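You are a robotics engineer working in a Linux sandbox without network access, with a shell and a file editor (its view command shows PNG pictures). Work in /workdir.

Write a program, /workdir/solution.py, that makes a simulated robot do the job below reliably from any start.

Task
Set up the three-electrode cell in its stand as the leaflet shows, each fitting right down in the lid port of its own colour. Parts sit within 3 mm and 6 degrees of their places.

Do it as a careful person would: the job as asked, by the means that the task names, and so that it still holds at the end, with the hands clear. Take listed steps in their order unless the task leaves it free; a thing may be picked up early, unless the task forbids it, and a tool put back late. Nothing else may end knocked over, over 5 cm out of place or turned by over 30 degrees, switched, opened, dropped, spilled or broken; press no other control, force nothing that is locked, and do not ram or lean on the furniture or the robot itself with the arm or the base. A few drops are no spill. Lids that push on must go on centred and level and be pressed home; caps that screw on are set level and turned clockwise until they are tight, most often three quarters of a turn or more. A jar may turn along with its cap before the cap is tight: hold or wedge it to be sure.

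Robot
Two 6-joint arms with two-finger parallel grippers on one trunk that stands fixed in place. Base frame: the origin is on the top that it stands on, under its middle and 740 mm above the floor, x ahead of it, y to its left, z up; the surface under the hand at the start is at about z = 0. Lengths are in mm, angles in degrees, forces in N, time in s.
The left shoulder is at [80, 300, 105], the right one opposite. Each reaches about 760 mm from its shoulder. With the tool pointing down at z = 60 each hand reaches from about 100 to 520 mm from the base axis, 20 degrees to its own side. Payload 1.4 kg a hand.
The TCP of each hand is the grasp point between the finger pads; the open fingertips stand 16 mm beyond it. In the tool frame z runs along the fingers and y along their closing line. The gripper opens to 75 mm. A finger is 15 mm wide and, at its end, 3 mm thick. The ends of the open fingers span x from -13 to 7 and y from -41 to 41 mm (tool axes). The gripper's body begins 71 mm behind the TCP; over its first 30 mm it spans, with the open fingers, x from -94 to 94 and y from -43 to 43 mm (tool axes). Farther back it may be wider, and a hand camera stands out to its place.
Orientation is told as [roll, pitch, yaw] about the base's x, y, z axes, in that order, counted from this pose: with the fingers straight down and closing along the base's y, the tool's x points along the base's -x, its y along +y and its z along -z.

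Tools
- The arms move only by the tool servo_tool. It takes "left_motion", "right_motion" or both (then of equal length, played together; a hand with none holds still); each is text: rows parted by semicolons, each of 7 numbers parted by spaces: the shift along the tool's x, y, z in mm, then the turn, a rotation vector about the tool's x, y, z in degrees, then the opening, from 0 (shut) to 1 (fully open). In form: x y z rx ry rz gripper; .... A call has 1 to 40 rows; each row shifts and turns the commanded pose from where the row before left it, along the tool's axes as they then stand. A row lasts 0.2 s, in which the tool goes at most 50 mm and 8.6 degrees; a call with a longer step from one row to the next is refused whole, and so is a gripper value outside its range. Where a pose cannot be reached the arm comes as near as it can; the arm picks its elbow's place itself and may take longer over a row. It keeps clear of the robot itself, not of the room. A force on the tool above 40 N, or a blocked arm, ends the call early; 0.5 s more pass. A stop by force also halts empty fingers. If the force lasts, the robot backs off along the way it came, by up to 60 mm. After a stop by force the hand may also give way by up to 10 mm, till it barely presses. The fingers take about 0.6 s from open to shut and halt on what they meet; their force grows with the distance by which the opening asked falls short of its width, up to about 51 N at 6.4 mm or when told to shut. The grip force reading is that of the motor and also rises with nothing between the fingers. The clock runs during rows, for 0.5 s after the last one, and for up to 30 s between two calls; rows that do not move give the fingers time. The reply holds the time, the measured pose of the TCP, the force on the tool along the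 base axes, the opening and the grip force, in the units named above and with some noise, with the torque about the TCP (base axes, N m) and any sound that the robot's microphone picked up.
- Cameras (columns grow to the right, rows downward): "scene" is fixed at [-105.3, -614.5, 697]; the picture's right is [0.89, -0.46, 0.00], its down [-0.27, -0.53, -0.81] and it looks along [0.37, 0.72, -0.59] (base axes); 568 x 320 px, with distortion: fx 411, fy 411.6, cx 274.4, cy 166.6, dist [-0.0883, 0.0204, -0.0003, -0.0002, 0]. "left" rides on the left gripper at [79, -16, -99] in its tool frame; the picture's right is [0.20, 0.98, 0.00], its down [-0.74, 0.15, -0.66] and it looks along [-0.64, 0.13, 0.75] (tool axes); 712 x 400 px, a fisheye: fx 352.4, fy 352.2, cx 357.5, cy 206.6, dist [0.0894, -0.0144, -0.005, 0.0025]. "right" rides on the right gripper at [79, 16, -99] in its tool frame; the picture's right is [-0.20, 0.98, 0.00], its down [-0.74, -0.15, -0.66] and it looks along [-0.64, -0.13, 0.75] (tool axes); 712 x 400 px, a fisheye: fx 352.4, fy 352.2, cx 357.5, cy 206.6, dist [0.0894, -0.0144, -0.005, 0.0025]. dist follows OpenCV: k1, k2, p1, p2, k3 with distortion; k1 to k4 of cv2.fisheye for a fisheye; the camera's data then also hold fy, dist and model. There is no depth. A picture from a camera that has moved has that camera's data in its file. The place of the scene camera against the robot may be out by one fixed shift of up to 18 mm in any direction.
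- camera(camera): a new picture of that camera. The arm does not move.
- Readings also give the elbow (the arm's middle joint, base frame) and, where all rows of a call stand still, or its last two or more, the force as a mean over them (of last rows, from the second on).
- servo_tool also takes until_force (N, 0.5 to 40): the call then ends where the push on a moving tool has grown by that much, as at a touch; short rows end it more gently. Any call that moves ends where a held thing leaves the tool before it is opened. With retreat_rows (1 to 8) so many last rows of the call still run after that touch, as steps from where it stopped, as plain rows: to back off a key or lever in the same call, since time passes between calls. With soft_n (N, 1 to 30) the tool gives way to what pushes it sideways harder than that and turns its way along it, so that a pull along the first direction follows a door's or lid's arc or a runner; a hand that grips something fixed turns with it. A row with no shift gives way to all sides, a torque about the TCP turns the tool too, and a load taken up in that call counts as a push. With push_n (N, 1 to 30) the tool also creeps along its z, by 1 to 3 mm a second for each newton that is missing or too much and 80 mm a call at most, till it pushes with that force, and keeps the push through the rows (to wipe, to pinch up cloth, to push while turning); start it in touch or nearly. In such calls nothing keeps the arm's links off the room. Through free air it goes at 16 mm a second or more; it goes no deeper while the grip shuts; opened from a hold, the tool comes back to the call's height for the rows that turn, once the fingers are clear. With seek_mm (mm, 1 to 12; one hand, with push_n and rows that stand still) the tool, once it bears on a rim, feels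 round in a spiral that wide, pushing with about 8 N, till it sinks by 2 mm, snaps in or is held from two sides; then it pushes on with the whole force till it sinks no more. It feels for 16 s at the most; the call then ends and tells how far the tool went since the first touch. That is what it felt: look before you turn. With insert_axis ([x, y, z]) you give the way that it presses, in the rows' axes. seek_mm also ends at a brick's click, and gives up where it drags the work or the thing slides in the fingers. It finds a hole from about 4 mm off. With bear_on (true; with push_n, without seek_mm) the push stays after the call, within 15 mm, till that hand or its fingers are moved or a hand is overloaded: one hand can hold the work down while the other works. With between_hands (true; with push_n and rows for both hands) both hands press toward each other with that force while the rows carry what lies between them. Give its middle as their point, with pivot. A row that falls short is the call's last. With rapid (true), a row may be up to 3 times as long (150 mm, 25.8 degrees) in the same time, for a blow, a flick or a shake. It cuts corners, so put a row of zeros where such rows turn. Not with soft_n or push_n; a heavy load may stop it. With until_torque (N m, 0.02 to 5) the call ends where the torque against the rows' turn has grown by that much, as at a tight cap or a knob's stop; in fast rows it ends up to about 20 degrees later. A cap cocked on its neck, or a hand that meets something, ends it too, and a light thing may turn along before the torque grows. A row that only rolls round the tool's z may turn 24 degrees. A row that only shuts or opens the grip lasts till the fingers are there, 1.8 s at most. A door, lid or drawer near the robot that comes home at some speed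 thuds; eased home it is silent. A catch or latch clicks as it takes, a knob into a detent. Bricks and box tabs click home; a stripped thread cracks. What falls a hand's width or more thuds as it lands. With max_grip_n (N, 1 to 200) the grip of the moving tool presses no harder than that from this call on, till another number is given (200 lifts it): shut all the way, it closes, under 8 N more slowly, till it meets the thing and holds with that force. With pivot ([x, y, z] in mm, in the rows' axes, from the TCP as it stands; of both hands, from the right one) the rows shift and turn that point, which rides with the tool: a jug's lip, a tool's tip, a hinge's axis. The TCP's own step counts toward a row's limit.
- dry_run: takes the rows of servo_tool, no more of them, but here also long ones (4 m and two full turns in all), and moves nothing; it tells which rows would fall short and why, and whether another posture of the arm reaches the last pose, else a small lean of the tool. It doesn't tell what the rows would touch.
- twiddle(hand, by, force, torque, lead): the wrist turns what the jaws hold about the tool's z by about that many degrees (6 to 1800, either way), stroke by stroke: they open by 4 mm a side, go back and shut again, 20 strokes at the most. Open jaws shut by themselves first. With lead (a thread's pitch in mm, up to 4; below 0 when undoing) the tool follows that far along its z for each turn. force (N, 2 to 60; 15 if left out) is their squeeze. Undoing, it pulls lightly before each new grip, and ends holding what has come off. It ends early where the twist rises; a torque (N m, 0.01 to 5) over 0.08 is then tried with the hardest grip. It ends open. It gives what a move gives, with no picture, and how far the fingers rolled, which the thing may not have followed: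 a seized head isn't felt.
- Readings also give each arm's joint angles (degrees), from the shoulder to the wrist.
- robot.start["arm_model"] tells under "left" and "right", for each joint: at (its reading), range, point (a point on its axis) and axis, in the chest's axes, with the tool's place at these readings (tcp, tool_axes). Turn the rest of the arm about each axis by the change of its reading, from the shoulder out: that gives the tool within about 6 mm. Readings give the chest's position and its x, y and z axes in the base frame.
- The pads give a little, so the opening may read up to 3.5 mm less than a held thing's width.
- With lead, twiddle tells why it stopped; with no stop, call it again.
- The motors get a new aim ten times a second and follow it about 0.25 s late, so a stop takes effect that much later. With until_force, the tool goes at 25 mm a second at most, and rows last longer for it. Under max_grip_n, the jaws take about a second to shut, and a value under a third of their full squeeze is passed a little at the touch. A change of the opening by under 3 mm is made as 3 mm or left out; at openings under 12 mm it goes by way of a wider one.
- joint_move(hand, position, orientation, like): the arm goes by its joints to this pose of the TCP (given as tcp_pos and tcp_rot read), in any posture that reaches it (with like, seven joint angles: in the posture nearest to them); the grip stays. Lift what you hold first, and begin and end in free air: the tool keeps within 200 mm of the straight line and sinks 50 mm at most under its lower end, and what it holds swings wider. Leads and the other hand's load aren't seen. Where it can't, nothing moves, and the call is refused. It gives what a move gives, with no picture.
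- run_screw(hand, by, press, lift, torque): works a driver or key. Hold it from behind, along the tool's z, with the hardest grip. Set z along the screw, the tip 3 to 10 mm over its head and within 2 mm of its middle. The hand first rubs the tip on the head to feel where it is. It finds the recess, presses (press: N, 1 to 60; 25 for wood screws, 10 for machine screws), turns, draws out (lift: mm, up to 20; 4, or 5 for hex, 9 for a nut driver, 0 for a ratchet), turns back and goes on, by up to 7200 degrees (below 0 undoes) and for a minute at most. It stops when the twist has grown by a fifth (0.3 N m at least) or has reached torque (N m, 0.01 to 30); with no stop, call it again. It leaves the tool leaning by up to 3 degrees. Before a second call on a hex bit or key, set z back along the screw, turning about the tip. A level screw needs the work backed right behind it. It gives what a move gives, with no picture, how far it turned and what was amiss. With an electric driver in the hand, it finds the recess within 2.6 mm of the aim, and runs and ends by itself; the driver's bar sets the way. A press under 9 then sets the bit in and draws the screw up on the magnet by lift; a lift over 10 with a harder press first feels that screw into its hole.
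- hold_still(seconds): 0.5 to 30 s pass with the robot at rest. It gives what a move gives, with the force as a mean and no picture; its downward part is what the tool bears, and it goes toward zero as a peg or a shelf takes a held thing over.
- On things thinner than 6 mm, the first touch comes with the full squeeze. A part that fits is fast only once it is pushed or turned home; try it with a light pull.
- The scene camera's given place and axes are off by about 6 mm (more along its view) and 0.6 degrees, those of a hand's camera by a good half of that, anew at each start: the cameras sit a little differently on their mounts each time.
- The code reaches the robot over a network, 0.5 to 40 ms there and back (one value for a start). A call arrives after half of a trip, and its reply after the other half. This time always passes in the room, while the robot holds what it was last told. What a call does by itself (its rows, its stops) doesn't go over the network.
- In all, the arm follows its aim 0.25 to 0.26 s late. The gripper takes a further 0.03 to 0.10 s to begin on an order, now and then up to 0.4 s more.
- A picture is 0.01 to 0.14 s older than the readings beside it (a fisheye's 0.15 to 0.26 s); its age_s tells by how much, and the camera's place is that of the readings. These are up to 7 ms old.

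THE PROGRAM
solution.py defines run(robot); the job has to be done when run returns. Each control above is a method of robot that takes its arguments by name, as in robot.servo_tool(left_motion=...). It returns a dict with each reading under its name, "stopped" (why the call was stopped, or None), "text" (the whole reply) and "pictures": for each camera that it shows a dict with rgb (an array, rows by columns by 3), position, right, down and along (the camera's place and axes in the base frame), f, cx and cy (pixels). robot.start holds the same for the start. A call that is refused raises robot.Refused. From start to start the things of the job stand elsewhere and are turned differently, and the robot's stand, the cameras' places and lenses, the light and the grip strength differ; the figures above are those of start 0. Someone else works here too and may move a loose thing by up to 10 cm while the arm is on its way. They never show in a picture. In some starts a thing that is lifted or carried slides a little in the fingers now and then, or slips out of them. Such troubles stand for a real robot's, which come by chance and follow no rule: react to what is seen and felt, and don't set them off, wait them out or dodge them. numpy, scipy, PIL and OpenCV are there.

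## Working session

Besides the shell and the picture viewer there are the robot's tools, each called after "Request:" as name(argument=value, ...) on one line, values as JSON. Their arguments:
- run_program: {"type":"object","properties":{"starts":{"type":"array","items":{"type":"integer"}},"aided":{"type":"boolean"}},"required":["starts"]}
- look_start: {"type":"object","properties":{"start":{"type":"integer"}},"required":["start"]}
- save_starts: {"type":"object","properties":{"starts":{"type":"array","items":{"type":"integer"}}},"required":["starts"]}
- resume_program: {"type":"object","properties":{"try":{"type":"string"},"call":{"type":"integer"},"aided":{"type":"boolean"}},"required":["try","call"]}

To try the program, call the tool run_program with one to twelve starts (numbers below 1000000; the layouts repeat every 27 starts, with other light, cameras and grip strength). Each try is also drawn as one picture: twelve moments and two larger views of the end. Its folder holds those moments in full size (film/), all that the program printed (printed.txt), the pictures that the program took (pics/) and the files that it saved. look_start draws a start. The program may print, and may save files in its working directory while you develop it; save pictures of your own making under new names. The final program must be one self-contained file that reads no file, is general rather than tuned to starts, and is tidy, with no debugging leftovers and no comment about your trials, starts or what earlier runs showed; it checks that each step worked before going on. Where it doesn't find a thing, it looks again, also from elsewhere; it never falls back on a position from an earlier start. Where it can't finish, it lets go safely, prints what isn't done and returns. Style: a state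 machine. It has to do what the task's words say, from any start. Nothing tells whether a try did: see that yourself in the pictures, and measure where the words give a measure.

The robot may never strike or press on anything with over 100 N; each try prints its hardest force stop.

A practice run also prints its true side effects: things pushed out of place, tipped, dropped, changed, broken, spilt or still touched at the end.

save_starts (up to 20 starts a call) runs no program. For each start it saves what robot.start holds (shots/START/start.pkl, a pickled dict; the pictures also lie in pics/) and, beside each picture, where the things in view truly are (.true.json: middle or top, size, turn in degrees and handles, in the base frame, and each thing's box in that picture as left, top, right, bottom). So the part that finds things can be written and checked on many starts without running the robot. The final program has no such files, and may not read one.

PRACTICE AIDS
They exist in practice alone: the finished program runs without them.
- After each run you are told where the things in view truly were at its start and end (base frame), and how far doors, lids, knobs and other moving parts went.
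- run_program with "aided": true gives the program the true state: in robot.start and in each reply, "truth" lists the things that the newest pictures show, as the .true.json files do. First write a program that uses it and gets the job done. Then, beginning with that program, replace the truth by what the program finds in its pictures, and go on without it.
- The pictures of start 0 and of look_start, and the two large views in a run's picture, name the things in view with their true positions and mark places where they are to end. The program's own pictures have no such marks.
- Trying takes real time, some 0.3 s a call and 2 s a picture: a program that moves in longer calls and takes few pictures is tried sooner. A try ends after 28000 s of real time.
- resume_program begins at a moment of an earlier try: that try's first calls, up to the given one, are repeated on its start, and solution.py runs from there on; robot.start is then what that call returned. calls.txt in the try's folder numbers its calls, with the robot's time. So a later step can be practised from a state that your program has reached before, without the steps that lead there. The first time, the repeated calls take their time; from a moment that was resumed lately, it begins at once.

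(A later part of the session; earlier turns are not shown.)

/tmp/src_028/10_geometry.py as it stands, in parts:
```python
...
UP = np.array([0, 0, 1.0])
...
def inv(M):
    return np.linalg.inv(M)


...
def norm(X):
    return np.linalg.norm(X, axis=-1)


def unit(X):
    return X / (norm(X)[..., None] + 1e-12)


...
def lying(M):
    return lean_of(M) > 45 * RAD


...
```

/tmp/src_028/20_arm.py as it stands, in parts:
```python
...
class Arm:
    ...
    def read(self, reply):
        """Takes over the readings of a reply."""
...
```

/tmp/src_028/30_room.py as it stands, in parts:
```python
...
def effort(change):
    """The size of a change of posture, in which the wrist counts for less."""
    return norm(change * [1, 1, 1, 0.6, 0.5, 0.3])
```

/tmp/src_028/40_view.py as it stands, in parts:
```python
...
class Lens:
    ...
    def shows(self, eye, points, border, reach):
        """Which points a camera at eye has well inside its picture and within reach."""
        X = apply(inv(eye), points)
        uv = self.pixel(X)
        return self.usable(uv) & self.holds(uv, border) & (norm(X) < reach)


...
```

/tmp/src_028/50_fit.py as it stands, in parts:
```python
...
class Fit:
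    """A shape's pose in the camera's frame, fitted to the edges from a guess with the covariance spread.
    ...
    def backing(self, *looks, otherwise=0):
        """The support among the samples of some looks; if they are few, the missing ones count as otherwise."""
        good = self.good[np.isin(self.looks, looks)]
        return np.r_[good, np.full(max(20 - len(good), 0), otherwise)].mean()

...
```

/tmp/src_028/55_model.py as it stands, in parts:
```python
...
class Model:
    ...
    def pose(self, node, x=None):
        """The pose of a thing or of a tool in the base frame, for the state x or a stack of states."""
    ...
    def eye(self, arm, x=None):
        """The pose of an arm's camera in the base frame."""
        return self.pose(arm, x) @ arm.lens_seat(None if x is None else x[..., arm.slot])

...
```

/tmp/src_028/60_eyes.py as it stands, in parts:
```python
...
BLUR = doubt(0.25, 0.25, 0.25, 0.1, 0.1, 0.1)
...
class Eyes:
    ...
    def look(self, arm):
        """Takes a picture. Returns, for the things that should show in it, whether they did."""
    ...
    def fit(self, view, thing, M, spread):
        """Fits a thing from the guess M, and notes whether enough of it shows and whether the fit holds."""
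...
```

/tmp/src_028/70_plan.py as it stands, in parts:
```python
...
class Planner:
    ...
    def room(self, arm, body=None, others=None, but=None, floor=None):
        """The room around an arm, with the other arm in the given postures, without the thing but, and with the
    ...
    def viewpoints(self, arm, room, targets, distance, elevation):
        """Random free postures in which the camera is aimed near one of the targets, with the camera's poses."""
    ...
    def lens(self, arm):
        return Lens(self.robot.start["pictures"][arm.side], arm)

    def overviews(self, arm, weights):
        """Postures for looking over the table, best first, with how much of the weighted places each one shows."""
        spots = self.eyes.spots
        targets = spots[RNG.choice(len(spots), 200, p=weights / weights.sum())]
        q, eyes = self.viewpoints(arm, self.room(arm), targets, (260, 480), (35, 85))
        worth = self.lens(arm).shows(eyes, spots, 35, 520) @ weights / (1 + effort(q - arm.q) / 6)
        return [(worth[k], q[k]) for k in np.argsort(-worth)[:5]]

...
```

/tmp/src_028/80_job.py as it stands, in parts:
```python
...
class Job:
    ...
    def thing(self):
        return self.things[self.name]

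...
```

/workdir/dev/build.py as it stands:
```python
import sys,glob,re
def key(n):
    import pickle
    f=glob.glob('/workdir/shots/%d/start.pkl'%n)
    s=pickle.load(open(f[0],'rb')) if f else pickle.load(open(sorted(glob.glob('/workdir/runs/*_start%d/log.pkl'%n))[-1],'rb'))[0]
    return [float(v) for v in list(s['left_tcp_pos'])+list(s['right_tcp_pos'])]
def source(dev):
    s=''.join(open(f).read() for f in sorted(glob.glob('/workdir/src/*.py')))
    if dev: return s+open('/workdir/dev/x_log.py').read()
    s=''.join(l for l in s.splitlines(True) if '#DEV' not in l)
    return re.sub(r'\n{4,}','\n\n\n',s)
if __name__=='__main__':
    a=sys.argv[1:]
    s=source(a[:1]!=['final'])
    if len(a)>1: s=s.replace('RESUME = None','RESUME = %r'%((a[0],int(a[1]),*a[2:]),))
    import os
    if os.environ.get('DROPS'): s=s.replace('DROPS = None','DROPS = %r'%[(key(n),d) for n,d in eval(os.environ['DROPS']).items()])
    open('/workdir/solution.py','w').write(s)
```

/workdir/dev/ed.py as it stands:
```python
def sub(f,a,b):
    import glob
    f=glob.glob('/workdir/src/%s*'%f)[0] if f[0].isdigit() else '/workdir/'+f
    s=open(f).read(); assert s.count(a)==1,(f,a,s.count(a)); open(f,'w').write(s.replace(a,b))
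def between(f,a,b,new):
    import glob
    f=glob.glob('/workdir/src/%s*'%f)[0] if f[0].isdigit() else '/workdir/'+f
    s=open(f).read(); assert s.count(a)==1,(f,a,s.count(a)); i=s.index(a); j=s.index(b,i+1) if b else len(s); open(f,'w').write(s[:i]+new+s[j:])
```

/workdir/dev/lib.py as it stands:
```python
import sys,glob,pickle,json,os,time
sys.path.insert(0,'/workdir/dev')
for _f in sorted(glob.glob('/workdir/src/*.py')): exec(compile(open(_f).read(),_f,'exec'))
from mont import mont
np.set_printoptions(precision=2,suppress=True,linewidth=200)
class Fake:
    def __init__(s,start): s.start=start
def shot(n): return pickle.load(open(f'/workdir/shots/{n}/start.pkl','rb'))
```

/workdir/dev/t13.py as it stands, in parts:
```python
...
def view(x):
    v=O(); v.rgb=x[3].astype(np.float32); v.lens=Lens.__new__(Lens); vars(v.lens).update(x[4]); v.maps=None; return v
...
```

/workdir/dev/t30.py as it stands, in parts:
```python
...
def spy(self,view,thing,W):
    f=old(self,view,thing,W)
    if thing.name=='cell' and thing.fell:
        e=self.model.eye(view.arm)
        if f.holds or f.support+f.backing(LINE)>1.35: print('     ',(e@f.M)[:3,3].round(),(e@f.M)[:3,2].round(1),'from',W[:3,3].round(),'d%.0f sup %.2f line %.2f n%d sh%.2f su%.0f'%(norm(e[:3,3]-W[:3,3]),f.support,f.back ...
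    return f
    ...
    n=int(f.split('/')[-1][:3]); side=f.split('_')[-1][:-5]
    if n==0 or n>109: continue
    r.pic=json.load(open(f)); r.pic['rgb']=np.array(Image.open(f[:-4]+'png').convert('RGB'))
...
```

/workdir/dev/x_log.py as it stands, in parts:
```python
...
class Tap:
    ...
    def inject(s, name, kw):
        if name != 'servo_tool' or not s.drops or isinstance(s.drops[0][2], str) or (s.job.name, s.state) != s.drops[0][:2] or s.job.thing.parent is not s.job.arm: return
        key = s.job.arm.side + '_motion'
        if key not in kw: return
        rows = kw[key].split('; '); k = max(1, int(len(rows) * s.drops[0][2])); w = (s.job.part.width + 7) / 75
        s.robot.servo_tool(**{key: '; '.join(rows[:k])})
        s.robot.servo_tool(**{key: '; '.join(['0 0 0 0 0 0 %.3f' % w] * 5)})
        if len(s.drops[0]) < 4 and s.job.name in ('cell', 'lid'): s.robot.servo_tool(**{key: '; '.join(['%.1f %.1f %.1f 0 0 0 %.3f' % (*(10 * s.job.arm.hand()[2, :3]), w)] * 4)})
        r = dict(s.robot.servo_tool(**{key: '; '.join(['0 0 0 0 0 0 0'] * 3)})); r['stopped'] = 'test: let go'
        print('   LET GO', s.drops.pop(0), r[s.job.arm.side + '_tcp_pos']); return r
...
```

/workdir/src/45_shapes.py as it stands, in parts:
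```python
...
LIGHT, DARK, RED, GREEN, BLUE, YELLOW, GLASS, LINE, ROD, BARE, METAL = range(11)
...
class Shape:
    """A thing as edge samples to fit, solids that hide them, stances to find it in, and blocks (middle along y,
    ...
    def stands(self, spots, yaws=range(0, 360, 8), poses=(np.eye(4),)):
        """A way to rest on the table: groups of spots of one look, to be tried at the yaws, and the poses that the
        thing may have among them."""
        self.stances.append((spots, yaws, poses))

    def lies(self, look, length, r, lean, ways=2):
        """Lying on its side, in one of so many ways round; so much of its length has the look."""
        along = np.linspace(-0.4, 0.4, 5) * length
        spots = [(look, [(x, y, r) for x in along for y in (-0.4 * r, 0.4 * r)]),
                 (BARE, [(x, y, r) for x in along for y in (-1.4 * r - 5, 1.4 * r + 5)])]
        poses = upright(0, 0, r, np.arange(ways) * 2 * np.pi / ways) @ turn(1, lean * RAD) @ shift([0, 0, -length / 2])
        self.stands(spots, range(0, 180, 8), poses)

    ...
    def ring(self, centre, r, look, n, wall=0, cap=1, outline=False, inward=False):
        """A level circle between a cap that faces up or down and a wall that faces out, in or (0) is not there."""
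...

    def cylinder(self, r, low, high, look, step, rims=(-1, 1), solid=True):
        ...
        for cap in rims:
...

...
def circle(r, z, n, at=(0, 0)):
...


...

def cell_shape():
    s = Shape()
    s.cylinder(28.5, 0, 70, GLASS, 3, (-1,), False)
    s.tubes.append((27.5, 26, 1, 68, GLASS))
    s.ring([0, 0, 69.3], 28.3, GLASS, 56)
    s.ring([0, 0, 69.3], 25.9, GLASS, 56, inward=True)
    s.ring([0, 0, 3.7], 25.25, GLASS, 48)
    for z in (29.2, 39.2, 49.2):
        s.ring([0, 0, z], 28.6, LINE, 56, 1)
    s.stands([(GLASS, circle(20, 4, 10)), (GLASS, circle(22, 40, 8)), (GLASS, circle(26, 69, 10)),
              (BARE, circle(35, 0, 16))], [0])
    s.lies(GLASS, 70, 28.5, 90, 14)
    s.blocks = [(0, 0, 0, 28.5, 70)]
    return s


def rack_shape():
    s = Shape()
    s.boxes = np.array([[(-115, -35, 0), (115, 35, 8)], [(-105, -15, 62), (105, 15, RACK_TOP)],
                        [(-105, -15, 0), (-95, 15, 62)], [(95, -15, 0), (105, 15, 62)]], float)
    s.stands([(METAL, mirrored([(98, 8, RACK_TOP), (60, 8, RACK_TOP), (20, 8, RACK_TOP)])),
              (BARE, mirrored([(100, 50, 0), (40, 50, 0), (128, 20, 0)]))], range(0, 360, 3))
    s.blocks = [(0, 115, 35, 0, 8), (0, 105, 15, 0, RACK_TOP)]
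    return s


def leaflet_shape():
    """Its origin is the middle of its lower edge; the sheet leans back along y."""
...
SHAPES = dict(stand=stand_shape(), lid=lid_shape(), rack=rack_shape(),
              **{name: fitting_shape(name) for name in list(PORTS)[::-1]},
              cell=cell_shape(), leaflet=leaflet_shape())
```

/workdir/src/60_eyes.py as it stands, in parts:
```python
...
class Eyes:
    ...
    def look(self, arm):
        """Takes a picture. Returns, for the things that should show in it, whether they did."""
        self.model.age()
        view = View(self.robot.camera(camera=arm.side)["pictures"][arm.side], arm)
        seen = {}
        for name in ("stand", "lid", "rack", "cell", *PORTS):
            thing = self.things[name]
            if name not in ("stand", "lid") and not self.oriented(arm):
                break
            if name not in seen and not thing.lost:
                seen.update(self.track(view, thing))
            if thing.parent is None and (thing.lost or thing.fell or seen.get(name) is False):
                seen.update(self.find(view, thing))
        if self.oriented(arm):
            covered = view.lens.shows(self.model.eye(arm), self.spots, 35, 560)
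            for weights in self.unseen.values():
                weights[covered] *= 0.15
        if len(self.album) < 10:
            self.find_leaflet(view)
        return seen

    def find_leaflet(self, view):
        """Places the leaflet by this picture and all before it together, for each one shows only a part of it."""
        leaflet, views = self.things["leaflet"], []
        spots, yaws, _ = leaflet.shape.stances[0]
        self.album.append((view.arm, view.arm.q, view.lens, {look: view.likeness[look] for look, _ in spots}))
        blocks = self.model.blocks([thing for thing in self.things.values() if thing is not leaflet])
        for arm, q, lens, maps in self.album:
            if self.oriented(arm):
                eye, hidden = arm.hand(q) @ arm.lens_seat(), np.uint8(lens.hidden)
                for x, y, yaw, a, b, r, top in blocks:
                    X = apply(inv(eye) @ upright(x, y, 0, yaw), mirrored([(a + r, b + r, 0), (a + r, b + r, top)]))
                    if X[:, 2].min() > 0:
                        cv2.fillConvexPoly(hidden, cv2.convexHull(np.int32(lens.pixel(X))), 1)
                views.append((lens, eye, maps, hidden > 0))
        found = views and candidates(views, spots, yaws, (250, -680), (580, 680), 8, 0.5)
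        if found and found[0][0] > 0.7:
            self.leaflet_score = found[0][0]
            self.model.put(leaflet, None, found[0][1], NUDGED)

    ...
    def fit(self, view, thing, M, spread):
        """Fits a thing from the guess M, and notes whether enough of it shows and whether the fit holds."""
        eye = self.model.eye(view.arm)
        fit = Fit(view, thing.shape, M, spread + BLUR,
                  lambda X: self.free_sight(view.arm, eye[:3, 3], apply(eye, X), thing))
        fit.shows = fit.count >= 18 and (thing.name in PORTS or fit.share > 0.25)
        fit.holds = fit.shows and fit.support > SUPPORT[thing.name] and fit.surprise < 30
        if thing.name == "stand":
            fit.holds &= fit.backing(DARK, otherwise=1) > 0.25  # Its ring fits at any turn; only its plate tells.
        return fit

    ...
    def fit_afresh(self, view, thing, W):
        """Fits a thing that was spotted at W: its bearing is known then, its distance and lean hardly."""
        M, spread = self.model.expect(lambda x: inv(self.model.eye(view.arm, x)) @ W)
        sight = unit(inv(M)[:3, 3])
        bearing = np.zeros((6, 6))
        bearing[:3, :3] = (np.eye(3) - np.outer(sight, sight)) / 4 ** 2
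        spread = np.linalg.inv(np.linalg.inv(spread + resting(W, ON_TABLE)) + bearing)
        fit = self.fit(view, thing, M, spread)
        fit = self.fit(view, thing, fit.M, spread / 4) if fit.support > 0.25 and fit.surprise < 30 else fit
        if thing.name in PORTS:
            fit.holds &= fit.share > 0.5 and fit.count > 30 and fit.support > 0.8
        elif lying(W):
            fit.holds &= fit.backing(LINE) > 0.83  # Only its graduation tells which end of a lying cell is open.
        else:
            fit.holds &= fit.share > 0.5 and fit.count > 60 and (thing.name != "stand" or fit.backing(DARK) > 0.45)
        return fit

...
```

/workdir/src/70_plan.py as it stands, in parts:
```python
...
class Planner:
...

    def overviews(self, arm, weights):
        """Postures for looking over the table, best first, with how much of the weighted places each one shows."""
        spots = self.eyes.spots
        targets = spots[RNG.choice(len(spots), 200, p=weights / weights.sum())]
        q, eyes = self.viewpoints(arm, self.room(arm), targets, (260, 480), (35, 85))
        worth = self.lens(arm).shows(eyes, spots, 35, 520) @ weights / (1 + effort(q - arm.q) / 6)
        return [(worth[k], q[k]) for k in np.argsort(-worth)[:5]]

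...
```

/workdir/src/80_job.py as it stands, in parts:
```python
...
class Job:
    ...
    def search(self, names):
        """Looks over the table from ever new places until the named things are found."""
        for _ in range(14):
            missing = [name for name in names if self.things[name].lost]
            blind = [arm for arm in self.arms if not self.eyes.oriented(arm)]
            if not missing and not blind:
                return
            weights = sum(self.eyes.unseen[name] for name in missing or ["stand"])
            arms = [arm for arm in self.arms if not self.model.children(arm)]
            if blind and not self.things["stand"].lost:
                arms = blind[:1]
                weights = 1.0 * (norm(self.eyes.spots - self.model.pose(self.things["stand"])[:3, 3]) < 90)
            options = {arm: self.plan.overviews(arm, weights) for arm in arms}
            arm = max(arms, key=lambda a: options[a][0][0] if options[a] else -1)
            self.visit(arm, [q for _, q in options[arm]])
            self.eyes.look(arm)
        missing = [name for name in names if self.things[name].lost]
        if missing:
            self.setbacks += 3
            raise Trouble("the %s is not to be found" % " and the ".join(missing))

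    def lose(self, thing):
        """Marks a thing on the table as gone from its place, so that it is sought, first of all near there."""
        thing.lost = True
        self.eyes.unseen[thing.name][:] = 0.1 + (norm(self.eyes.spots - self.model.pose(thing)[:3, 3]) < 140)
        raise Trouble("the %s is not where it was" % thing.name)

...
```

```bash
cd /workdir/dev; python3 - <<'E'
from ed import *
sub('45','s.lies(GLASS, 70, 28.5, 90, 14)','s.lies(GLASS, 70, 28.5, 90, 12)')
sub('60','''            covered = view.lens.shows(self.model.eye(arm), self.spots, 35, 560)
            for weights in self.unseen.values():
                weights[covered] *= 0.15
''','''            for name, weights in self.unseen.items():
                weights[self.covers(view.lens, self.model.eye(arm), self.things[name].fell)] *= 0.2
''')
sub('60','''    def find_leaflet(self, view):''','''    def covers(self, lens, eyes, fallen):
        """Which places of the table a camera at eyes shows well enough. A fallen thing takes a close, steep look."""
        steep = unit(eyes[..., None, :3, 3] - self.spots)[..., 2] > 0.75
        return lens.shows(eyes, self.spots, 50, 400) & steep if fallen else lens.shows(eyes, self.spots, 35, 540)

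    def find_leaflet(self, view):''')
sub('60','''            fit.holds &= fit.backing(LINE) > 0.83  # Only its graduation tells which end of a lying cell is open.
''','''            # Only its graduation, seen from the side and with both ends, tells which end of a lying cell is open.
            fit.holds &= fit.backing(LINE) > 0.8 and fit.share > 0.8 and abs(unit(inv(fit.M)[:3, 3] - 35 * UP)[2]) < 0.7
''')
sub('70','''    def overviews(self, arm, weights):''','''    def overviews(self, arm, weights, fallen):''')
sub('70','''        q, eyes = self.viewpoints(arm, self.room(arm), targets, (260, 480), (35, 85))
        worth = self.lens(arm).shows(eyes, spots, 35, 520) @ weights / (1 + effort(q - arm.q) / 6)
''','''        q, eyes = self.viewpoints(arm, self.room(arm), targets, (260, 380 if fallen else 480), (35 + 20 * fallen, 85))
        worth = self.eyes.covers(self.lens(arm), eyes, fallen) @ weights / (1 + effort(q - arm.q) / 6)
''')
sub('80','''            options = {arm: self.plan.overviews(arm, weights) for arm in arms}
''','''            fallen = any(self.things[name].fell for name in missing)
            options = {arm: self.plan.overviews(arm, weights, fallen) for arm in arms}
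''')
sub('80','''        self.eyes.unseen[thing.name][:] = 0.1 + (norm(self.eyes.spots - self.model.pose(thing)[:3, 3]) < 140)
''','''        self.eyes.unseen[thing.name] = 1 / (1 + (norm(self.eyes.spots - self.model.pose(thing)[:3, 3]) / 120) ** 4)
''')
s=open('/workdir/dev/t30.py').read()
s=s.replace("'nline',(f.looks==LINE).sum()","'end%.2f'%unit(inv(f.M)[:3,3]-35*UP)[2]")
open('/workdir/dev/t30.py','w').write(s)
E
python3 t30.py | awk '/^ /{print;next}{printf "%s %s| ", $1,$3; if(p)print ""}'; grep -h "found \[(" ../runs/025_start2009/notes.txt | cut -c1-260 | sed 's/np.float64//g; s/np.int64//g; s/array//g' | head
```

```text
same picture| 5 None| 8 True| 11 None| 13 True|       [ 205. -307.   29.] [-1.  -0.1 -0. ] from [ 214. -304.   28.] d593 sup 1.00 line 0.60 n40 sh0.21 su35 end-0.04 False
25 None| 30 None|       [280. 241.  29.] [ 0.8  0.6 -0. ] from [276. 254.  28.] d301 sup 0.88 line 0.89 n56 sh0.88 su0 end-0.03 True
32 True| 35 None| 38 None|       [289. 248.  28.] [0.8 0.6 0. ] from [288. 255.  28.] d192 sup 0.79 line 0.73 n42 sh0.75 su0 end-0.62 False
      [342. 290.  28.] [-0.8 -0.6  0. ] from [342. 299.  28.] d237 sup 0.54 line 0.97 n146 sh0.71 su0 end0.63 False
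41 None| 44 None| 47 None| 49 None| 52 None| 54 None| 57 None| 59 None|       [281. 241.  29.] [ 0.8  0.6 -0. ] from [307. 248.  28.] d298 sup 0.75 line 0.67 n78 sh0.99 su7 end-0.73 False
      [281. 241.  29.] [ 0.8  0.6 -0. ] from [297. 263.  28.] d303 sup 0.74 line 0.65 n78 sh0.99 su9 end-0.73 False
62 None| 65 None| 70 None| 72 None| 75 None| 77 None| 80 None| 82 None|       [ 586. -407.   28.] [ 0.5 -0.9  0. ] from [ 603. -464.   28.] d1048 sup 0.86 line 0.55 n37 sh0.41 su0 end-0.98 False
85 None| 87 None| 90 None| 93 None| 95 None| 97 None| 100 None|       [334. 286.  29.] [-0.8 -0.6 -0. ] from [331. 280.  28.] d338 sup 0.77 line 0.72 n76 sh1.00 su0 end-0.31 False
      [334. 286.  29.] [-0.8 -0.6 -0. ] from [320. 294.  28.] d331 sup 0.78 line 0.74 n77 sh1.00 su8 end-0.31 False
102 None|       [334. 286.  28.] [-0.8 -0.6 -0. ] from [344. 291.  28.] d286 sup 0.58 line 0.78 n144 sh0.69 su0 end0.29 False
107 None|       [280. 243.  29.] [ 0.8  0.6 -0. ] from [277. 236.  28.] d374 sup 0.87 line 0.96 n77 sh1.00 su0 end-0.45 True
      [280. 243.  29.] [ 0.8  0.6 -0. ] from [267. 251.  28.] d379 sup 0.86 line 0.96 n77 sh1.00 su0 end-0.45 True
109 True| 35       found [((0.85), (0.77), (232), ([ 264., -227.,    0.]), ([0., 0., 1.]))]
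39       found [((0.76), (0.94), (192), ([ 268., -222.,    0.]), ([0., 0., 1.]))]
89       found [((0.98), (0.0), (225), ([306., -44.,   0.]), ([0., 0., 1.]))]
93       found [((1.0), (0.0), (226), ([308., -44.,   0.]), ([0., 0., 1.]))]
```

```bash
cd /workdir/dev; python3 - <<'E'
s=open('/workdir/dev/t30.py').read()
s=s.replace("if f.holds or f.support+f.backing(LINE)>1.35:","if norm((e@f.M)[:3,3]-[281,242,29])<12 and (e@f.M)[0,2]>0.6:").replace("if n==0 or n>109: continue","if n==0 or n>109 or n>13 and n not in (25,30,32,38,41,62,72,102,107,109): continue")
open('/workdir/dev/t31.py','w').write(s)
E
python3 t31.py | awk '/^ /{print;next}{printf "%s %s| ", $1,$3; if(p)print ""}' | cut -c1-170
```

```text
same picture| 5 None| 8 True| 11 None| 13 True| 25 None|       [281. 240.  29.] [0.8 0.6 0. ] from [265. 203.  28.] d401 sup 0.69 line 0.45 n56 sh1.00 su33 end-0.81 False
      [276. 250.  29.] [1.  0.2 0. ] from [254. 236.  28.] d422 sup 0.43 line 0.36 n76 sh1.00 su13 end-0.60 False
      [280. 240.  29.] [0.8 0.6 0. ] from [255. 218.  28.] d409 sup 0.66 line 0.42 n54 sh1.00 su33 end-0.80 False
30 None|       [280. 241.  29.] [ 0.8  0.6 -0. ] from [276. 254.  28.] d301 sup 0.88 line 0.89 n56 sh0.88 su0 end-0.03 True
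      [283. 243.  29.] [ 0.8  0.6 -0. ] from [288. 241.  28.] d315 sup 0.55 line 0.24 n55 sh0.88 su0 end-0.02 False
32 True|       [284. 244.  29.] [ 0.8  0.6 -0. ] from [272. 255.  28.] d372 sup 0.43 line 0.21 n74 sh0.97 su6 end-0.48 False
      [284. 244.  29.] [ 0.8  0.6 -0. ] from [282. 240.  28.] d364 sup 0.43 line 0.23 n73 sh0.97 su0 end-0.48 False
38 True|       [289. 248.  28.] [0.8 0.6 0. ] from [288. 255.  28.] d192 sup 0.79 line 0.73 n42 sh0.75 su0 end-0.62 False
41 None|       [281. 241.  29.] [ 0.8  0.6 -0. ] from [304. 245.  28.] d295 sup 0.75 line 0.67 n78 sh0.99 su6 end-0.73 False
      [281. 241.  29.] [ 0.8  0.6 -0. ] from [294. 260.  28.] d301 sup 0.74 line 0.65 n78 sh0.99 su8 end-0.73 False
62 None|       [280. 242.  29.] [ 0.8  0.6 -0. ] from [280. 227.  28.] d356 sup 0.68 line 0.59 n77 sh1.00 su0 end-0.68 False
      [277. 247.  29.] [0.9 0.3 0. ] from [265. 258.  28.] d381 sup 0.37 line 0.39 n77 sh1.00 su16 end-0.48 False
      [280. 242.  29.] [ 0.8  0.6 -0. ] from [269. 241.  28.] d366 sup 0.72 line 0.59 n76 sh1.00 su0 end-0.68 False
72 None|       [281. 234.  28.] [ 0.7  0.7 -0. ] from [280. 236.  28.] d360 sup 0.28 line 0.25 n234 sh1.00 su1 end0.33 False
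      [271. 246.  29.] [0.9 0.4 0. ] from [269. 250.  28.] d354 sup 0.21 line 0.36 n233 sh1.00 su1 end0.22 False
102 None|       [286. 246.  28.] [ 0.8  0.6 -0. ] from [283. 251.  28.] d262 sup 0.50 line 0.31 n50 sh0.82 su0 end-0.35 False
107 None|       [280. 242.  29.] [ 0.8  0.6 -0. ] from [277. 236.  28.] d374 sup 0.86 line 0.96 n77 sh1.00 su0 end-0.45 True
      [280. 242.  29.] [ 0.8  0.6 -0. ] from [267. 251.  28.] d380 sup 0.86 line 0.96 n77 sh1.00 su0 end-0.45 True
109 True| 
```

```bash
cd /workdir/dev; grep -n "def lying" -A4 ../src/*.py; python3 - <<'E'
from ed import *
between('45','def cell_shape():','def rack_shape','''def cell_shape(standing=True):
    """When it lies on its side, only its outline and its graduation show well."""
    s = Shape()
    s.cylinder(28.5, 0, 70, GLASS, 3, (-1,) if standing else (-1, 1), False)
    s.tubes.append((27.5, 26, 1, 68, GLASS))
    if standing:
        s.ring([0, 0, 69.3], 28.3, GLASS, 56)
        s.ring([0, 0, 69.3], 25.9, GLASS, 56, inward=True)
        s.ring([0, 0, 3.7], 25.25, GLASS, 48)
    for z in (29.2, 39.2, 49.2):
        s.ring([0, 0, z], 28.6, LINE, 56, 1)
    s.stands([(GLASS, circle(20, 4, 10)), (GLASS, circle(22, 40, 8)), (GLASS, circle(26, 69, 10)),
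              (BARE, circle(35, 0, 16))], [0])
    s.lies(GLASS, 70, 28.5, 90, 12)
    s.blocks = [(0, 0, 0, 28.5, 70)]
    return s


''')
sub('45','''              cell=cell_shape(), leaflet=leaflet_shape())''','''              cell=cell_shape(), leaflet=leaflet_shape())
LYING_SHAPES = {**SHAPES, "cell": cell_shape(standing=False)}''')
sub('60','''        fit = Fit(view, thing.shape, M, spread + BLUR,
''','''        fit = Fit(view, (LYING_SHAPES if lying(eye @ M) else SHAPES)[thing.name], M, spread + BLUR,
''')
s=open('/workdir/dev/t31.py').read()
s=s.replace("if norm((e@f.M)[:3,3]-[281,242,29])<12 and (e@f.M)[0,2]>0.6:","if f.holds or f.support>0.6:").replace("'from',W[:3,3].round(),","")
open('/workdir/dev/t31.py','w').write(s)
E
python3 t31.py | awk '/^ /{print;next}{printf "%s %s| ", $1,$3; if(p)print ""}' | cut -c1-170 | uniq
```

```text
../src/10_geometry.py:103:def lying(M):
../src/10_geometry.py-104-    return lean_of(M) > 45 * RAD
../src/10_geometry.py-105-
../src/10_geometry.py-106-
../src/10_geometry.py-107-def hand_pose(p, yaw, tilt):
same picture| 5 None| 8 True| 11 None| 13 True|       [280. 241.  29.] [ 0.8  0.6 -0. ] d246 sup 0.85 line 1.00 n103 sh0.74 su35 end-0.55 False
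      [336. 285.  28.] [-0.8 -0.6 -0. ] d290 sup 0.84 line 0.76 n72 sh0.72 su5 end0.52 False
      [335. 285.  28.] [-0.8 -0.6 -0. ] d284 sup 0.85 line 0.78 n70 sh0.72 su0 end0.52 False
      [ 195. -302.   29.] [-1.   0.1  0. ] d626 sup 0.62 line 0.45 n63 sh0.22 su9 end0.10 False
      [ 195. -311.   28.] [-1.   0.1  0. ] d593 sup 0.62 line 0.25 n60 sh0.22 su14 end0.14 False
25 None|       [280. 239.  29.] [0.8 0.6 0. ] d401 sup 0.61 line 0.42 n102 sh1.00 su4 end-0.79 False
      [335. 283.  28.] [-0.8 -0.6  0. ] d453 sup 0.72 line 0.39 n81 sh1.00 su42 end0.83 False
      [335. 283.  28.] [-0.8 -0.6  0. ] d460 sup 0.69 line 0.35 n103 sh1.00 su0 end0.84 False
      [279. 239.  29.] [0.8 0.6 0.1] d409 sup 0.60 line 0.41 n98 sh1.00 su10 end-0.78 False
      [663. 551.  29.] [-1.  0. -0.] d819 sup 0.60 line 0.46 n61 sh0.63 su0 end0.60 False
30 None|       [334. 284.  29.] [-0.8 -0.6  0. ] d311 sup 0.81 line 0.69 n83 sh0.84 su0 end0.03 False
      [334. 284.  29.] [-0.8 -0.6 -0. ] d297 sup 0.82 line 0.69 n84 sh0.84 su1 end0.02 False
      [280. 241.  29.] [ 0.8  0.6 -0. ] d301 sup 0.87 line 0.86 n83 sh0.90 su0 end-0.04 True
      [280. 240.  28.] [ 0.8  0.6 -0. ] d315 sup 0.87 line 0.86 n83 sh0.90 su0 end-0.03 True
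32 True|       [280. 241.  29.] [ 0.8  0.6 -0. ] d372 sup 0.82 line 0.93 n83 sh0.89 su0 end-0.47 True
      [280. 241.  28.] [ 0.8  0.6 -0. ] d364 sup 0.82 line 0.93 n82 sh0.89 su0 end-0.47 True
      [341. 290.  28.] [-0.8 -0.6 -0. ] d392 sup 0.69 line 0.97 n78 sh0.87 su0 end0.48 True
      [334. 285.  28.] [-0.8 -0.6 -0. ] d399 sup 0.73 line 0.78 n85 sh0.89 su0 end0.44 False
38 True|       [281. 242.  29.] [ 0.8  0.6 -0. ] d192 sup 0.85 line 0.98 n60 sh0.74 su0 end-0.60 False
      [334. 284.  28.] [-0.8 -0.6 -0. ] d238 sup 0.81 line 0.69 n60 sh0.74 su0 end0.59 False
      [334. 284.  28.] [-0.8 -0.6 -0. ] d237 sup 0.81 line 0.69 n60 sh0.74 su0 end0.59 False
41 None|       [281. 241.  29.] [ 0.8  0.6 -0. ] d295 sup 0.75 line 0.67 n103 sh0.99 su0 end-0.74 False
      [336. 285.  28.] [-0.8 -0.6 -0. ] d344 sup 0.66 line 0.59 n103 sh0.99 su36 end0.70 False
      [335. 286.  28.] [-0.8 -0.6 -0. ] d349 sup 0.73 line 0.67 n102 sh1.00 su0 end0.71 False
      [335. 287.  28.] [-0.8 -0.6 -0. ] d347 sup 0.72 line 0.67 n103 sh1.00 su26 end0.71 False
      [281. 241.  28.] [ 0.8  0.6 -0. ] d301 sup 0.74 line 0.64 n103 sh0.99 su0 end-0.74 False
      [583. 539.  28.] [ 0.1  1.  -0. ] d577 sup 0.65 line 0.54 n98 sh0.61 su56 end-0.80 False
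62 None|       [281. 242.  29.] [ 0.8  0.6 -0. ] d356 sup 0.65 line 0.57 n104 sh1.00 su2 end-0.69 False
      [281. 242.  29.] [ 0.8  0.6 -0. ] d366 sup 0.65 line 0.59 n103 sh1.00 su0 end-0.70 False
72 None|       [280. 241.  28.] [ 0.8  0.6 -0. ] d360 sup 0.84 line 0.99 n104 sh1.00 su13 end0.29 True
      [335. 285.  28.] [-0.8 -0.6 -0. ] d338 sup 0.73 line 0.74 n103 sh1.00 su0 end-0.31 False
      [335. 285.  29.] [-0.8 -0.6 -0. ] d331 sup 0.73 line 0.74 n104 sh1.00 su9 end-0.32 False
      [280. 241.  29.] [ 0.8  0.6 -0. ] d354 sup 0.84 line 0.99 n103 sh1.00 su0 end0.28 True
102 True|       [281. 242.  28.] [ 0.8  0.6 -0. ] d264 sup 0.80 line 0.95 n64 sh0.81 su27 end-0.30 True
      [335. 285.  28.] [-0.8 -0.6 -0. ] d285 sup 0.82 line 0.81 n71 sh0.79 su0 end0.29 False
      [334. 285.  28.] [-0.8 -0.6 -0. ] d283 sup 0.80 line 0.79 n64 sh0.78 su14 end0.29 False
      [280. 242.  29.] [ 0.8  0.6 -0. ] d262 sup 0.90 line 0.93 n69 sh0.81 su0 end-0.32 True
107 True|       [280. 242.  28.] [ 0.8  0.6 -0. ] d374 sup 0.83 line 0.96 n105 sh1.00 su0 end-0.45 True
      [334. 286.  28.] [-0.8 -0.6 -0. ] d401 sup 0.76 line 0.76 n104 sh1.00 su0 end0.42 False
      [334. 286.  28.] [-0.8 -0.6 -0. ] d406 sup 0.76 line 0.76 n103 sh1.00 su0 end0.42 False
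      [280. 242.  28.] [ 0.8  0.6 -0. ] d380 sup 0.84 line 0.96 n105 sh1.00 su0 end-0.45 True
109 True| 
```

```bash
cd /workdir/dev; ls ../shots | tr '\n' ' '; python3 - <<'E'
from ed import *
between('60','''            # Only its graduation, seen from the side''','''        else:
            fit.holds &= fit.share > 0.5 and fit.count > 60''','''            # Only its graduation tells which end of a lying cell is open.
            fit.holds &= fit.share > 0.7 and fit.support > 0.7 and fit.backing(LINE) > 0.83
''')
sub('dev/x_log.py','''        s.robot.servo_tool(**{key: '; '.join(['0 0 0 0 0 0 %.3f' % w] * 5)})
''','''        if len(s.drops[0]) > 3 and abs(s.drops[0][3]) > 1: s.robot.servo_tool(**{key: '; '.join(['0 0 0 0 %.1f 0 0' % (s.drops[0][3] / 6)] * 6)})
        s.robot.servo_tool(**{key: '; '.join(['0 0 0 0 0 0 %.3f' % w] * 5)})
''')
E
cd ..; DROPS="{1:[('cell','carry',0.3,35)],3:[('cell','carry',0.3,-35)],6:[('cell','carry',0.4,40)],9:[('cell','carry',0.2,-40)],14:[('cell','carry',0.3,40)],20:[('cell','carry',0.3,-40)]}" python3 dev/build.py
```

```text
0 1 10 11 12 13 15 16 17 18 19 2 20 21 22 23 24 25 26 27 28 29 3 30 31 32 33 34 35 36 37 38 4 41 5 6 7 8 9 Traceback (most recent call last):
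  File "/workdir/dev/build.py", line 17, in <module>
    if os.environ.get('DROPS'): s=s.replace('DROPS = None','DROPS = %r'%[(key(n),d) for n,d in eval(os.environ['DROPS']).items()])
                                                                          ~~~^^^
  File "/workdir/dev/build.py", line 5, in key
    s=pickle.load(open(f[0],'rb')) if f else pickle.load(open(sorted(glob.glob('/workdir/runs/*_start%d/log.pkl'%n))[-1],'rb'))[0]
                                                              ~~~~~~~~~~~~~~~~~~~~~~~~~~~~~~~~~~~~~~~~~~~~~~~~~~~~~~^^^^
IndexError: list index out of range
```

Request:
run_program(starts=[1,3,6,9,14,20], aided=true)

```text
start 1: the program ran to its end; ended at 552 s after 236 calls; force stops 0; side effects: none; picture: runs/030_start1/film.png
truly, at the start (base frame, mm): cell stand middle [353.0, 225.0, 18.0], turned 118.0 degrees; glass cell middle [501.0, 261.0, 35.0], turned -131.0 degrees; cell lid middle [511.0, 386.0, 10.0], turned 138.0 degrees; gas tube middle [146.0, 14.0, 66.0], turned -152.0 degrees; counter electrode middle [288.0, 88.0, 73.0], turned -152.0 degrees; reference electrode middle [181.0, 32.0, 80.0], turned -152.0 degrees; working electrode middle [252.0, 70.0, 87.0], turned -152.0 degrees; cap middle [283.0, -368.0, 129.0], turned -125.0 degrees; lab bottle middle [283.0, -368.0, 68.0], turned -125.0 degrees; conical flask middle [198.0, -453.0, 73.0], turned -135.0 degrees; leaflet middle [614.0, 62.0, 133.0], turned -149.0 degrees; electrode holder middle [217.0, 51.0, 39.0], turned -152.0 degrees
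truly, at the end (base frame, mm): cell stand middle [353.0, 225.0, 18.0], turned 118.0 degrees; glass cell middle [353.0, 226.0, 50.0], turned -128.0 degrees; cell lid middle [353.0, 226.0, 85.0], turned 118.0 degrees; port stopper middle [368.0, 234.0, 94.0], turned -18.0 degrees; gas tube middle [337.0, 218.0, 83.0], turned -118.0 degrees; counter electrode middle [362.0, 210.0, 90.0], turned -96.0 degrees; reference electrode middle [345.0, 241.0, 97.0], turned -98.0 degrees; working electrode middle [354.0, 226.0, 104.0], turned -154.0 degrees; cap middle [283.0, -368.0, 129.0], turned -125.0 degrees; lab bottle middle [283.0, -368.0, 68.0], turned -125.0 degrees; conical flask middle [198.0, -453.0, 73.0], turned -135.0 degrees; electrode holder middle [217.0, 51.0, 39.0], turned -152.0 degrees
The cell is set up.
todo [] calls 236 pics 85 real 919 cpu 84 MB 624 {'ser': 678, 'cam': 156}

start 3: the program ran to its end; ended at 553 s after 222 calls; force stops 0; side effects: none; picture: runs/030_start3/film.png
truly, at the start (base frame, mm): cell stand middle [285.0, 345.0, 18.0], turned 163.0 degrees; glass cell middle [410.0, 265.0, 35.0], turned -128.0 degrees; cell lid middle [456.0, 440.0, 10.0], turned -57.0 degrees; reference electrode middle [127.0, 142.0, 80.0], turned -142.0 degrees; working electrode middle [190.0, 191.0, 87.0], turned -142.0 degrees; cap middle [283.0, -368.0, 129.0], turned -125.0 degrees; lab bottle middle [283.0, -368.0, 68.0], turned -125.0 degrees; leaflet middle [563.0, 140.0, 133.0], turned -131.0 degrees; electrode holder middle [159.0, 166.0, 39.0], turned -142.0 degrees; conical flask middle [198.0, -453.0, 73.0], turned -135.0 degrees
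truly, at the end (base frame, mm): cell stand middle [285.0, 345.0, 18.0], turned 163.0 degrees; glass cell middle [285.0, 346.0, 50.0], turned -125.0 degrees; cell lid middle [285.0, 346.0, 85.0], turned 164.0 degrees; port stopper middle [290.0, 363.0, 94.0], turned 7.0 degrees; gas tube middle [280.0, 329.0, 83.0], turned -9.0 degrees; counter electrode middle [302.0, 341.0, 90.0], turned -72.0 degrees; reference electrode middle [268.0, 351.0, 97.0], turned -60.0 degrees; working electrode middle [285.0, 347.0, 104.0], turned -148.0 degrees; cap middle [283.0, -368.0, 129.0], turned -125.0 degrees; lab bottle middle [283.0, -368.0, 68.0], turned -125.0 degrees; conical flask middle [198.0, -453.0, 73.0], turned -135.0 degrees; electrode holder middle [159.0, 166.0, 39.0], turned -142.0 degrees; leaflet middle [563.0, 140.0, 133.0], turned -131.0 degrees
The cell is set up.
todo [] calls 222 pics 86 real 895 cpu 96 MB 616 {'ser': 650, 'cam': 149}

start 6: the program ran to its end; ended at 545 s after 233 calls; force stops 0; side effects: none; picture: runs/030_start6/film.png
truly, at the start (base frame, mm): cell stand middle [303.0, -306.0, 18.0], turned 170.0 degrees; glass cell middle [159.0, -112.0, 35.0], turned -131.0 degrees; cell lid middle [333.0, -32.0, 10.0], turned 141.0 degrees; port stopper middle [242.0, -563.0, 77.0], turned -128.0 degrees; gas tube middle [193.0, -626.0, 66.0], turned -128.0 degrees; counter electrode middle [292.0, -500.0, 73.0], turned -128.0 degrees; reference electrode middle [217.0, -594.0, 80.0], turned -128.0 degrees; working electrode middle [267.0, -531.0, 87.0], turned -128.0 degrees; leaflet middle [533.0, -415.0, 133.0], turned -99.0 degrees; box of nitrile gloves middle [660.0, 200.0, 33.0], turned -86.0 degrees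; electrode holder middle [242.0, -563.0, 39.0], turned -128.0 degrees
truly, at the end (base frame, mm): cell stand middle [303.0, -306.0, 18.0], turned 170.0 degrees; glass cell middle [304.0, -307.0, 50.0], turned -177.0 degrees; cell lid middle [304.0, -307.0, 85.0], turned 169.0 degrees; port stopper middle [308.0, -290.0, 94.0], turned 11.0 degrees; gas tube middle [301.0, -324.0, 83.0], turned -103.0 degrees; counter electrode middle [322.0, -310.0, 90.0], turned -63.0 degrees; reference electrode middle [287.0, -304.0, 97.0], turned -71.0 degrees; working electrode middle [304.0, -306.0, 104.0], turned -90.0 degrees; electrode holder middle [242.0, -563.0, 39.0], turned -128.0 degrees; leaflet middle [533.0, -415.0, 133.0], turned -99.0 degrees
Setback: the blue did not go in.
The cell is set up.
todo [] calls 233 pics 89 real 911 cpu 89 MB 651 {'ser': 675, 'cam': 146}

start 9: the program ran to its end; ended at 543 s after 241 calls; force stops 0; side effects: none; picture: runs/030_start9/film.png
truly, at the start (base frame, mm): cell stand middle [236.0, 209.0, 18.0], turned -27.0 degrees; glass cell middle [171.0, 343.0, 35.0], turned 77.0 degrees; cell lid middle [195.0, 533.0, 10.0], turned 35.0 degrees; gas tube middle [227.0, -98.0, 66.0], turned -59.0 degrees; counter electrode middle [144.0, 38.0, 73.0], turned -59.0 degrees; reference electrode middle [206.0, -64.0, 80.0], turned -59.0 degrees; working electrode middle [165.0, 4.0, 87.0], turned -59.0 degrees; leaflet middle [601.0, 108.0, 133.0], turned -110.0 degrees; lab bottle middle [660.0, -260.0, 68.0], turned -80.0 degrees; conical flask middle [660.0, -380.0, 73.0], turned -90.0 degrees; electrode holder middle [186.0, -30.0, 39.0], turned -59.0 degrees
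truly, at the end (base frame, mm): cell stand middle [236.0, 209.0, 18.0], turned -27.0 degrees; glass cell middle [236.0, 210.0, 50.0], turned -11.0 degrees; cell lid middle [237.0, 210.0, 85.0], turned -28.0 degrees; port stopper middle [229.0, 195.0, 94.0], turned -40.0 degrees; gas tube middle [245.0, 226.0, 83.0], turned -32.0 degrees; counter electrode middle [221.0, 219.0, 90.0], turned -10.0 degrees; reference electrode middle [252.0, 202.0, 97.0], turned -16.0 degrees; working electrode middle [237.0, 211.0, 104.0], turned -26.0 degrees; electrode holder middle [186.0, -30.0, 39.0], turned -59.0 degrees; cap middle [660.0, -260.0, 129.0], turned -80.0 degrees
The cell is set up.
todo [] calls 241 pics 83 real 910 cpu 71 MB 706 {'ser': 693, 'cam': 145}

start 14: the simulator could not run this start; take another

start 20: the program ran to its end; ended at 593 s after 257 calls; force stops 0; side effects: none; picture: runs/030_start20/film.png
truly, at the start (base frame, mm): cell stand middle [256.0, 186.0, 18.0], turned -44.0 degrees; glass cell middle [346.0, 370.0, 35.0], turned -42.0 degrees; cell lid middle [201.0, 390.0, 10.0], turned 143.0 degrees; port stopper middle [276.0, -178.0, 77.0], turned -54.0 degrees; gas tube middle [323.0, -243.0, 66.0], turned -54.0 degrees; counter electrode middle [230.0, -113.0, 73.0], turned -54.0 degrees; reference electrode middle [300.0, -211.0, 80.0], turned -54.0 degrees; working electrode middle [253.0, -146.0, 87.0], turned -54.0 degrees; leaflet middle [565.0, 210.0, 133.0], turned -94.0 degrees; electrode holder middle [276.0, -178.0, 39.0], turned -54.0 degrees; cap middle [660.0, -360.0, 129.0], turned -80.0 degrees; lab bottle middle [660.0, -360.0, 68.0], turned -80.0 degrees; conical flask middle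 [660.0, -480.0, 73.0], turned -90.0 degrees; box of nitrile gloves middle [660.0, 600.0, 33.0], turned -86.0 degrees
truly, at the end (base frame, mm): cell stand middle [256.0, 186.0, 18.0], turned -44.0 degrees; glass cell middle [256.0, 186.0, 50.0], turned -82.0 degrees; cell lid middle [256.0, 186.0, 85.0], turned -46.0 degrees; port stopper middle [244.0, 174.0, 94.0], turned -106.0 degrees; gas tube middle [269.0, 199.0, 83.0], turned -31.0 degrees; counter electrode middle [244.0, 199.0, 90.0], turned -10.0 degrees; reference electrode middle [268.0, 174.0, 97.0], turned -8.0 degrees; working electrode middle [256.0, 186.0, 104.0], turned -38.0 degrees; electrode holder middle [276.0, -178.0, 39.0], turned -54.0 degrees; leaflet middle [565.0, 210.0, 133.0], turned -94.0 degrees; cap middle [660.0, -360.0, 129.0], turned -80.0 degrees; lab bottle middle [660.0, -360.0, 68.0], turned -80.0 degrees
Setback: the blue did not go in.
   TRUTH moved 212 port stopper [243.0, 173.0, 94.0] [245.0, 173.0, 94.0] 0
   TRUTH moved 214 port stopper [245.0, 173.0, 94.0] [243.0, 173.0, 94.0] 0
   TRUTH moved 214 gas tube [269.0, 199.0, 83.0] [268.0, 197.0, 83.0] 0
The cell is set up.
todo [] calls 257 pics 90 real 944 cpu 73 MB 691 {'ser': 728, 'cam': 144}
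```

```bash
cd /workdir; DROPS="{1:[('cell','carry',0.3,35)],3:[('cell','carry',0.3,-35)],6:[('cell','carry',0.4,40)],9:[('cell','carry',0.2,-40)],12:[('cell','carry',0.3,40)],20:[('cell','carry',0.3,-40)]}" python3 dev/build.py && grep -c "LYING_SHAPES" solution.py && grep "^DROPS" solution.py | cut -c1-200 && python3 -c "import solution"
```

```text
2
DROPS = [([398.0, 294.2, 114.7, 388.0, -219.7, 122.3], [('cell', 'carry', 0.3, 35)]), ([397.6, 294.3, 114.3, 388.1, -219.1, 122.3], [('cell', 'carry', 0.3, -35)]), ([397.9, 294.1, 115.1, 397.9, -294.4
```

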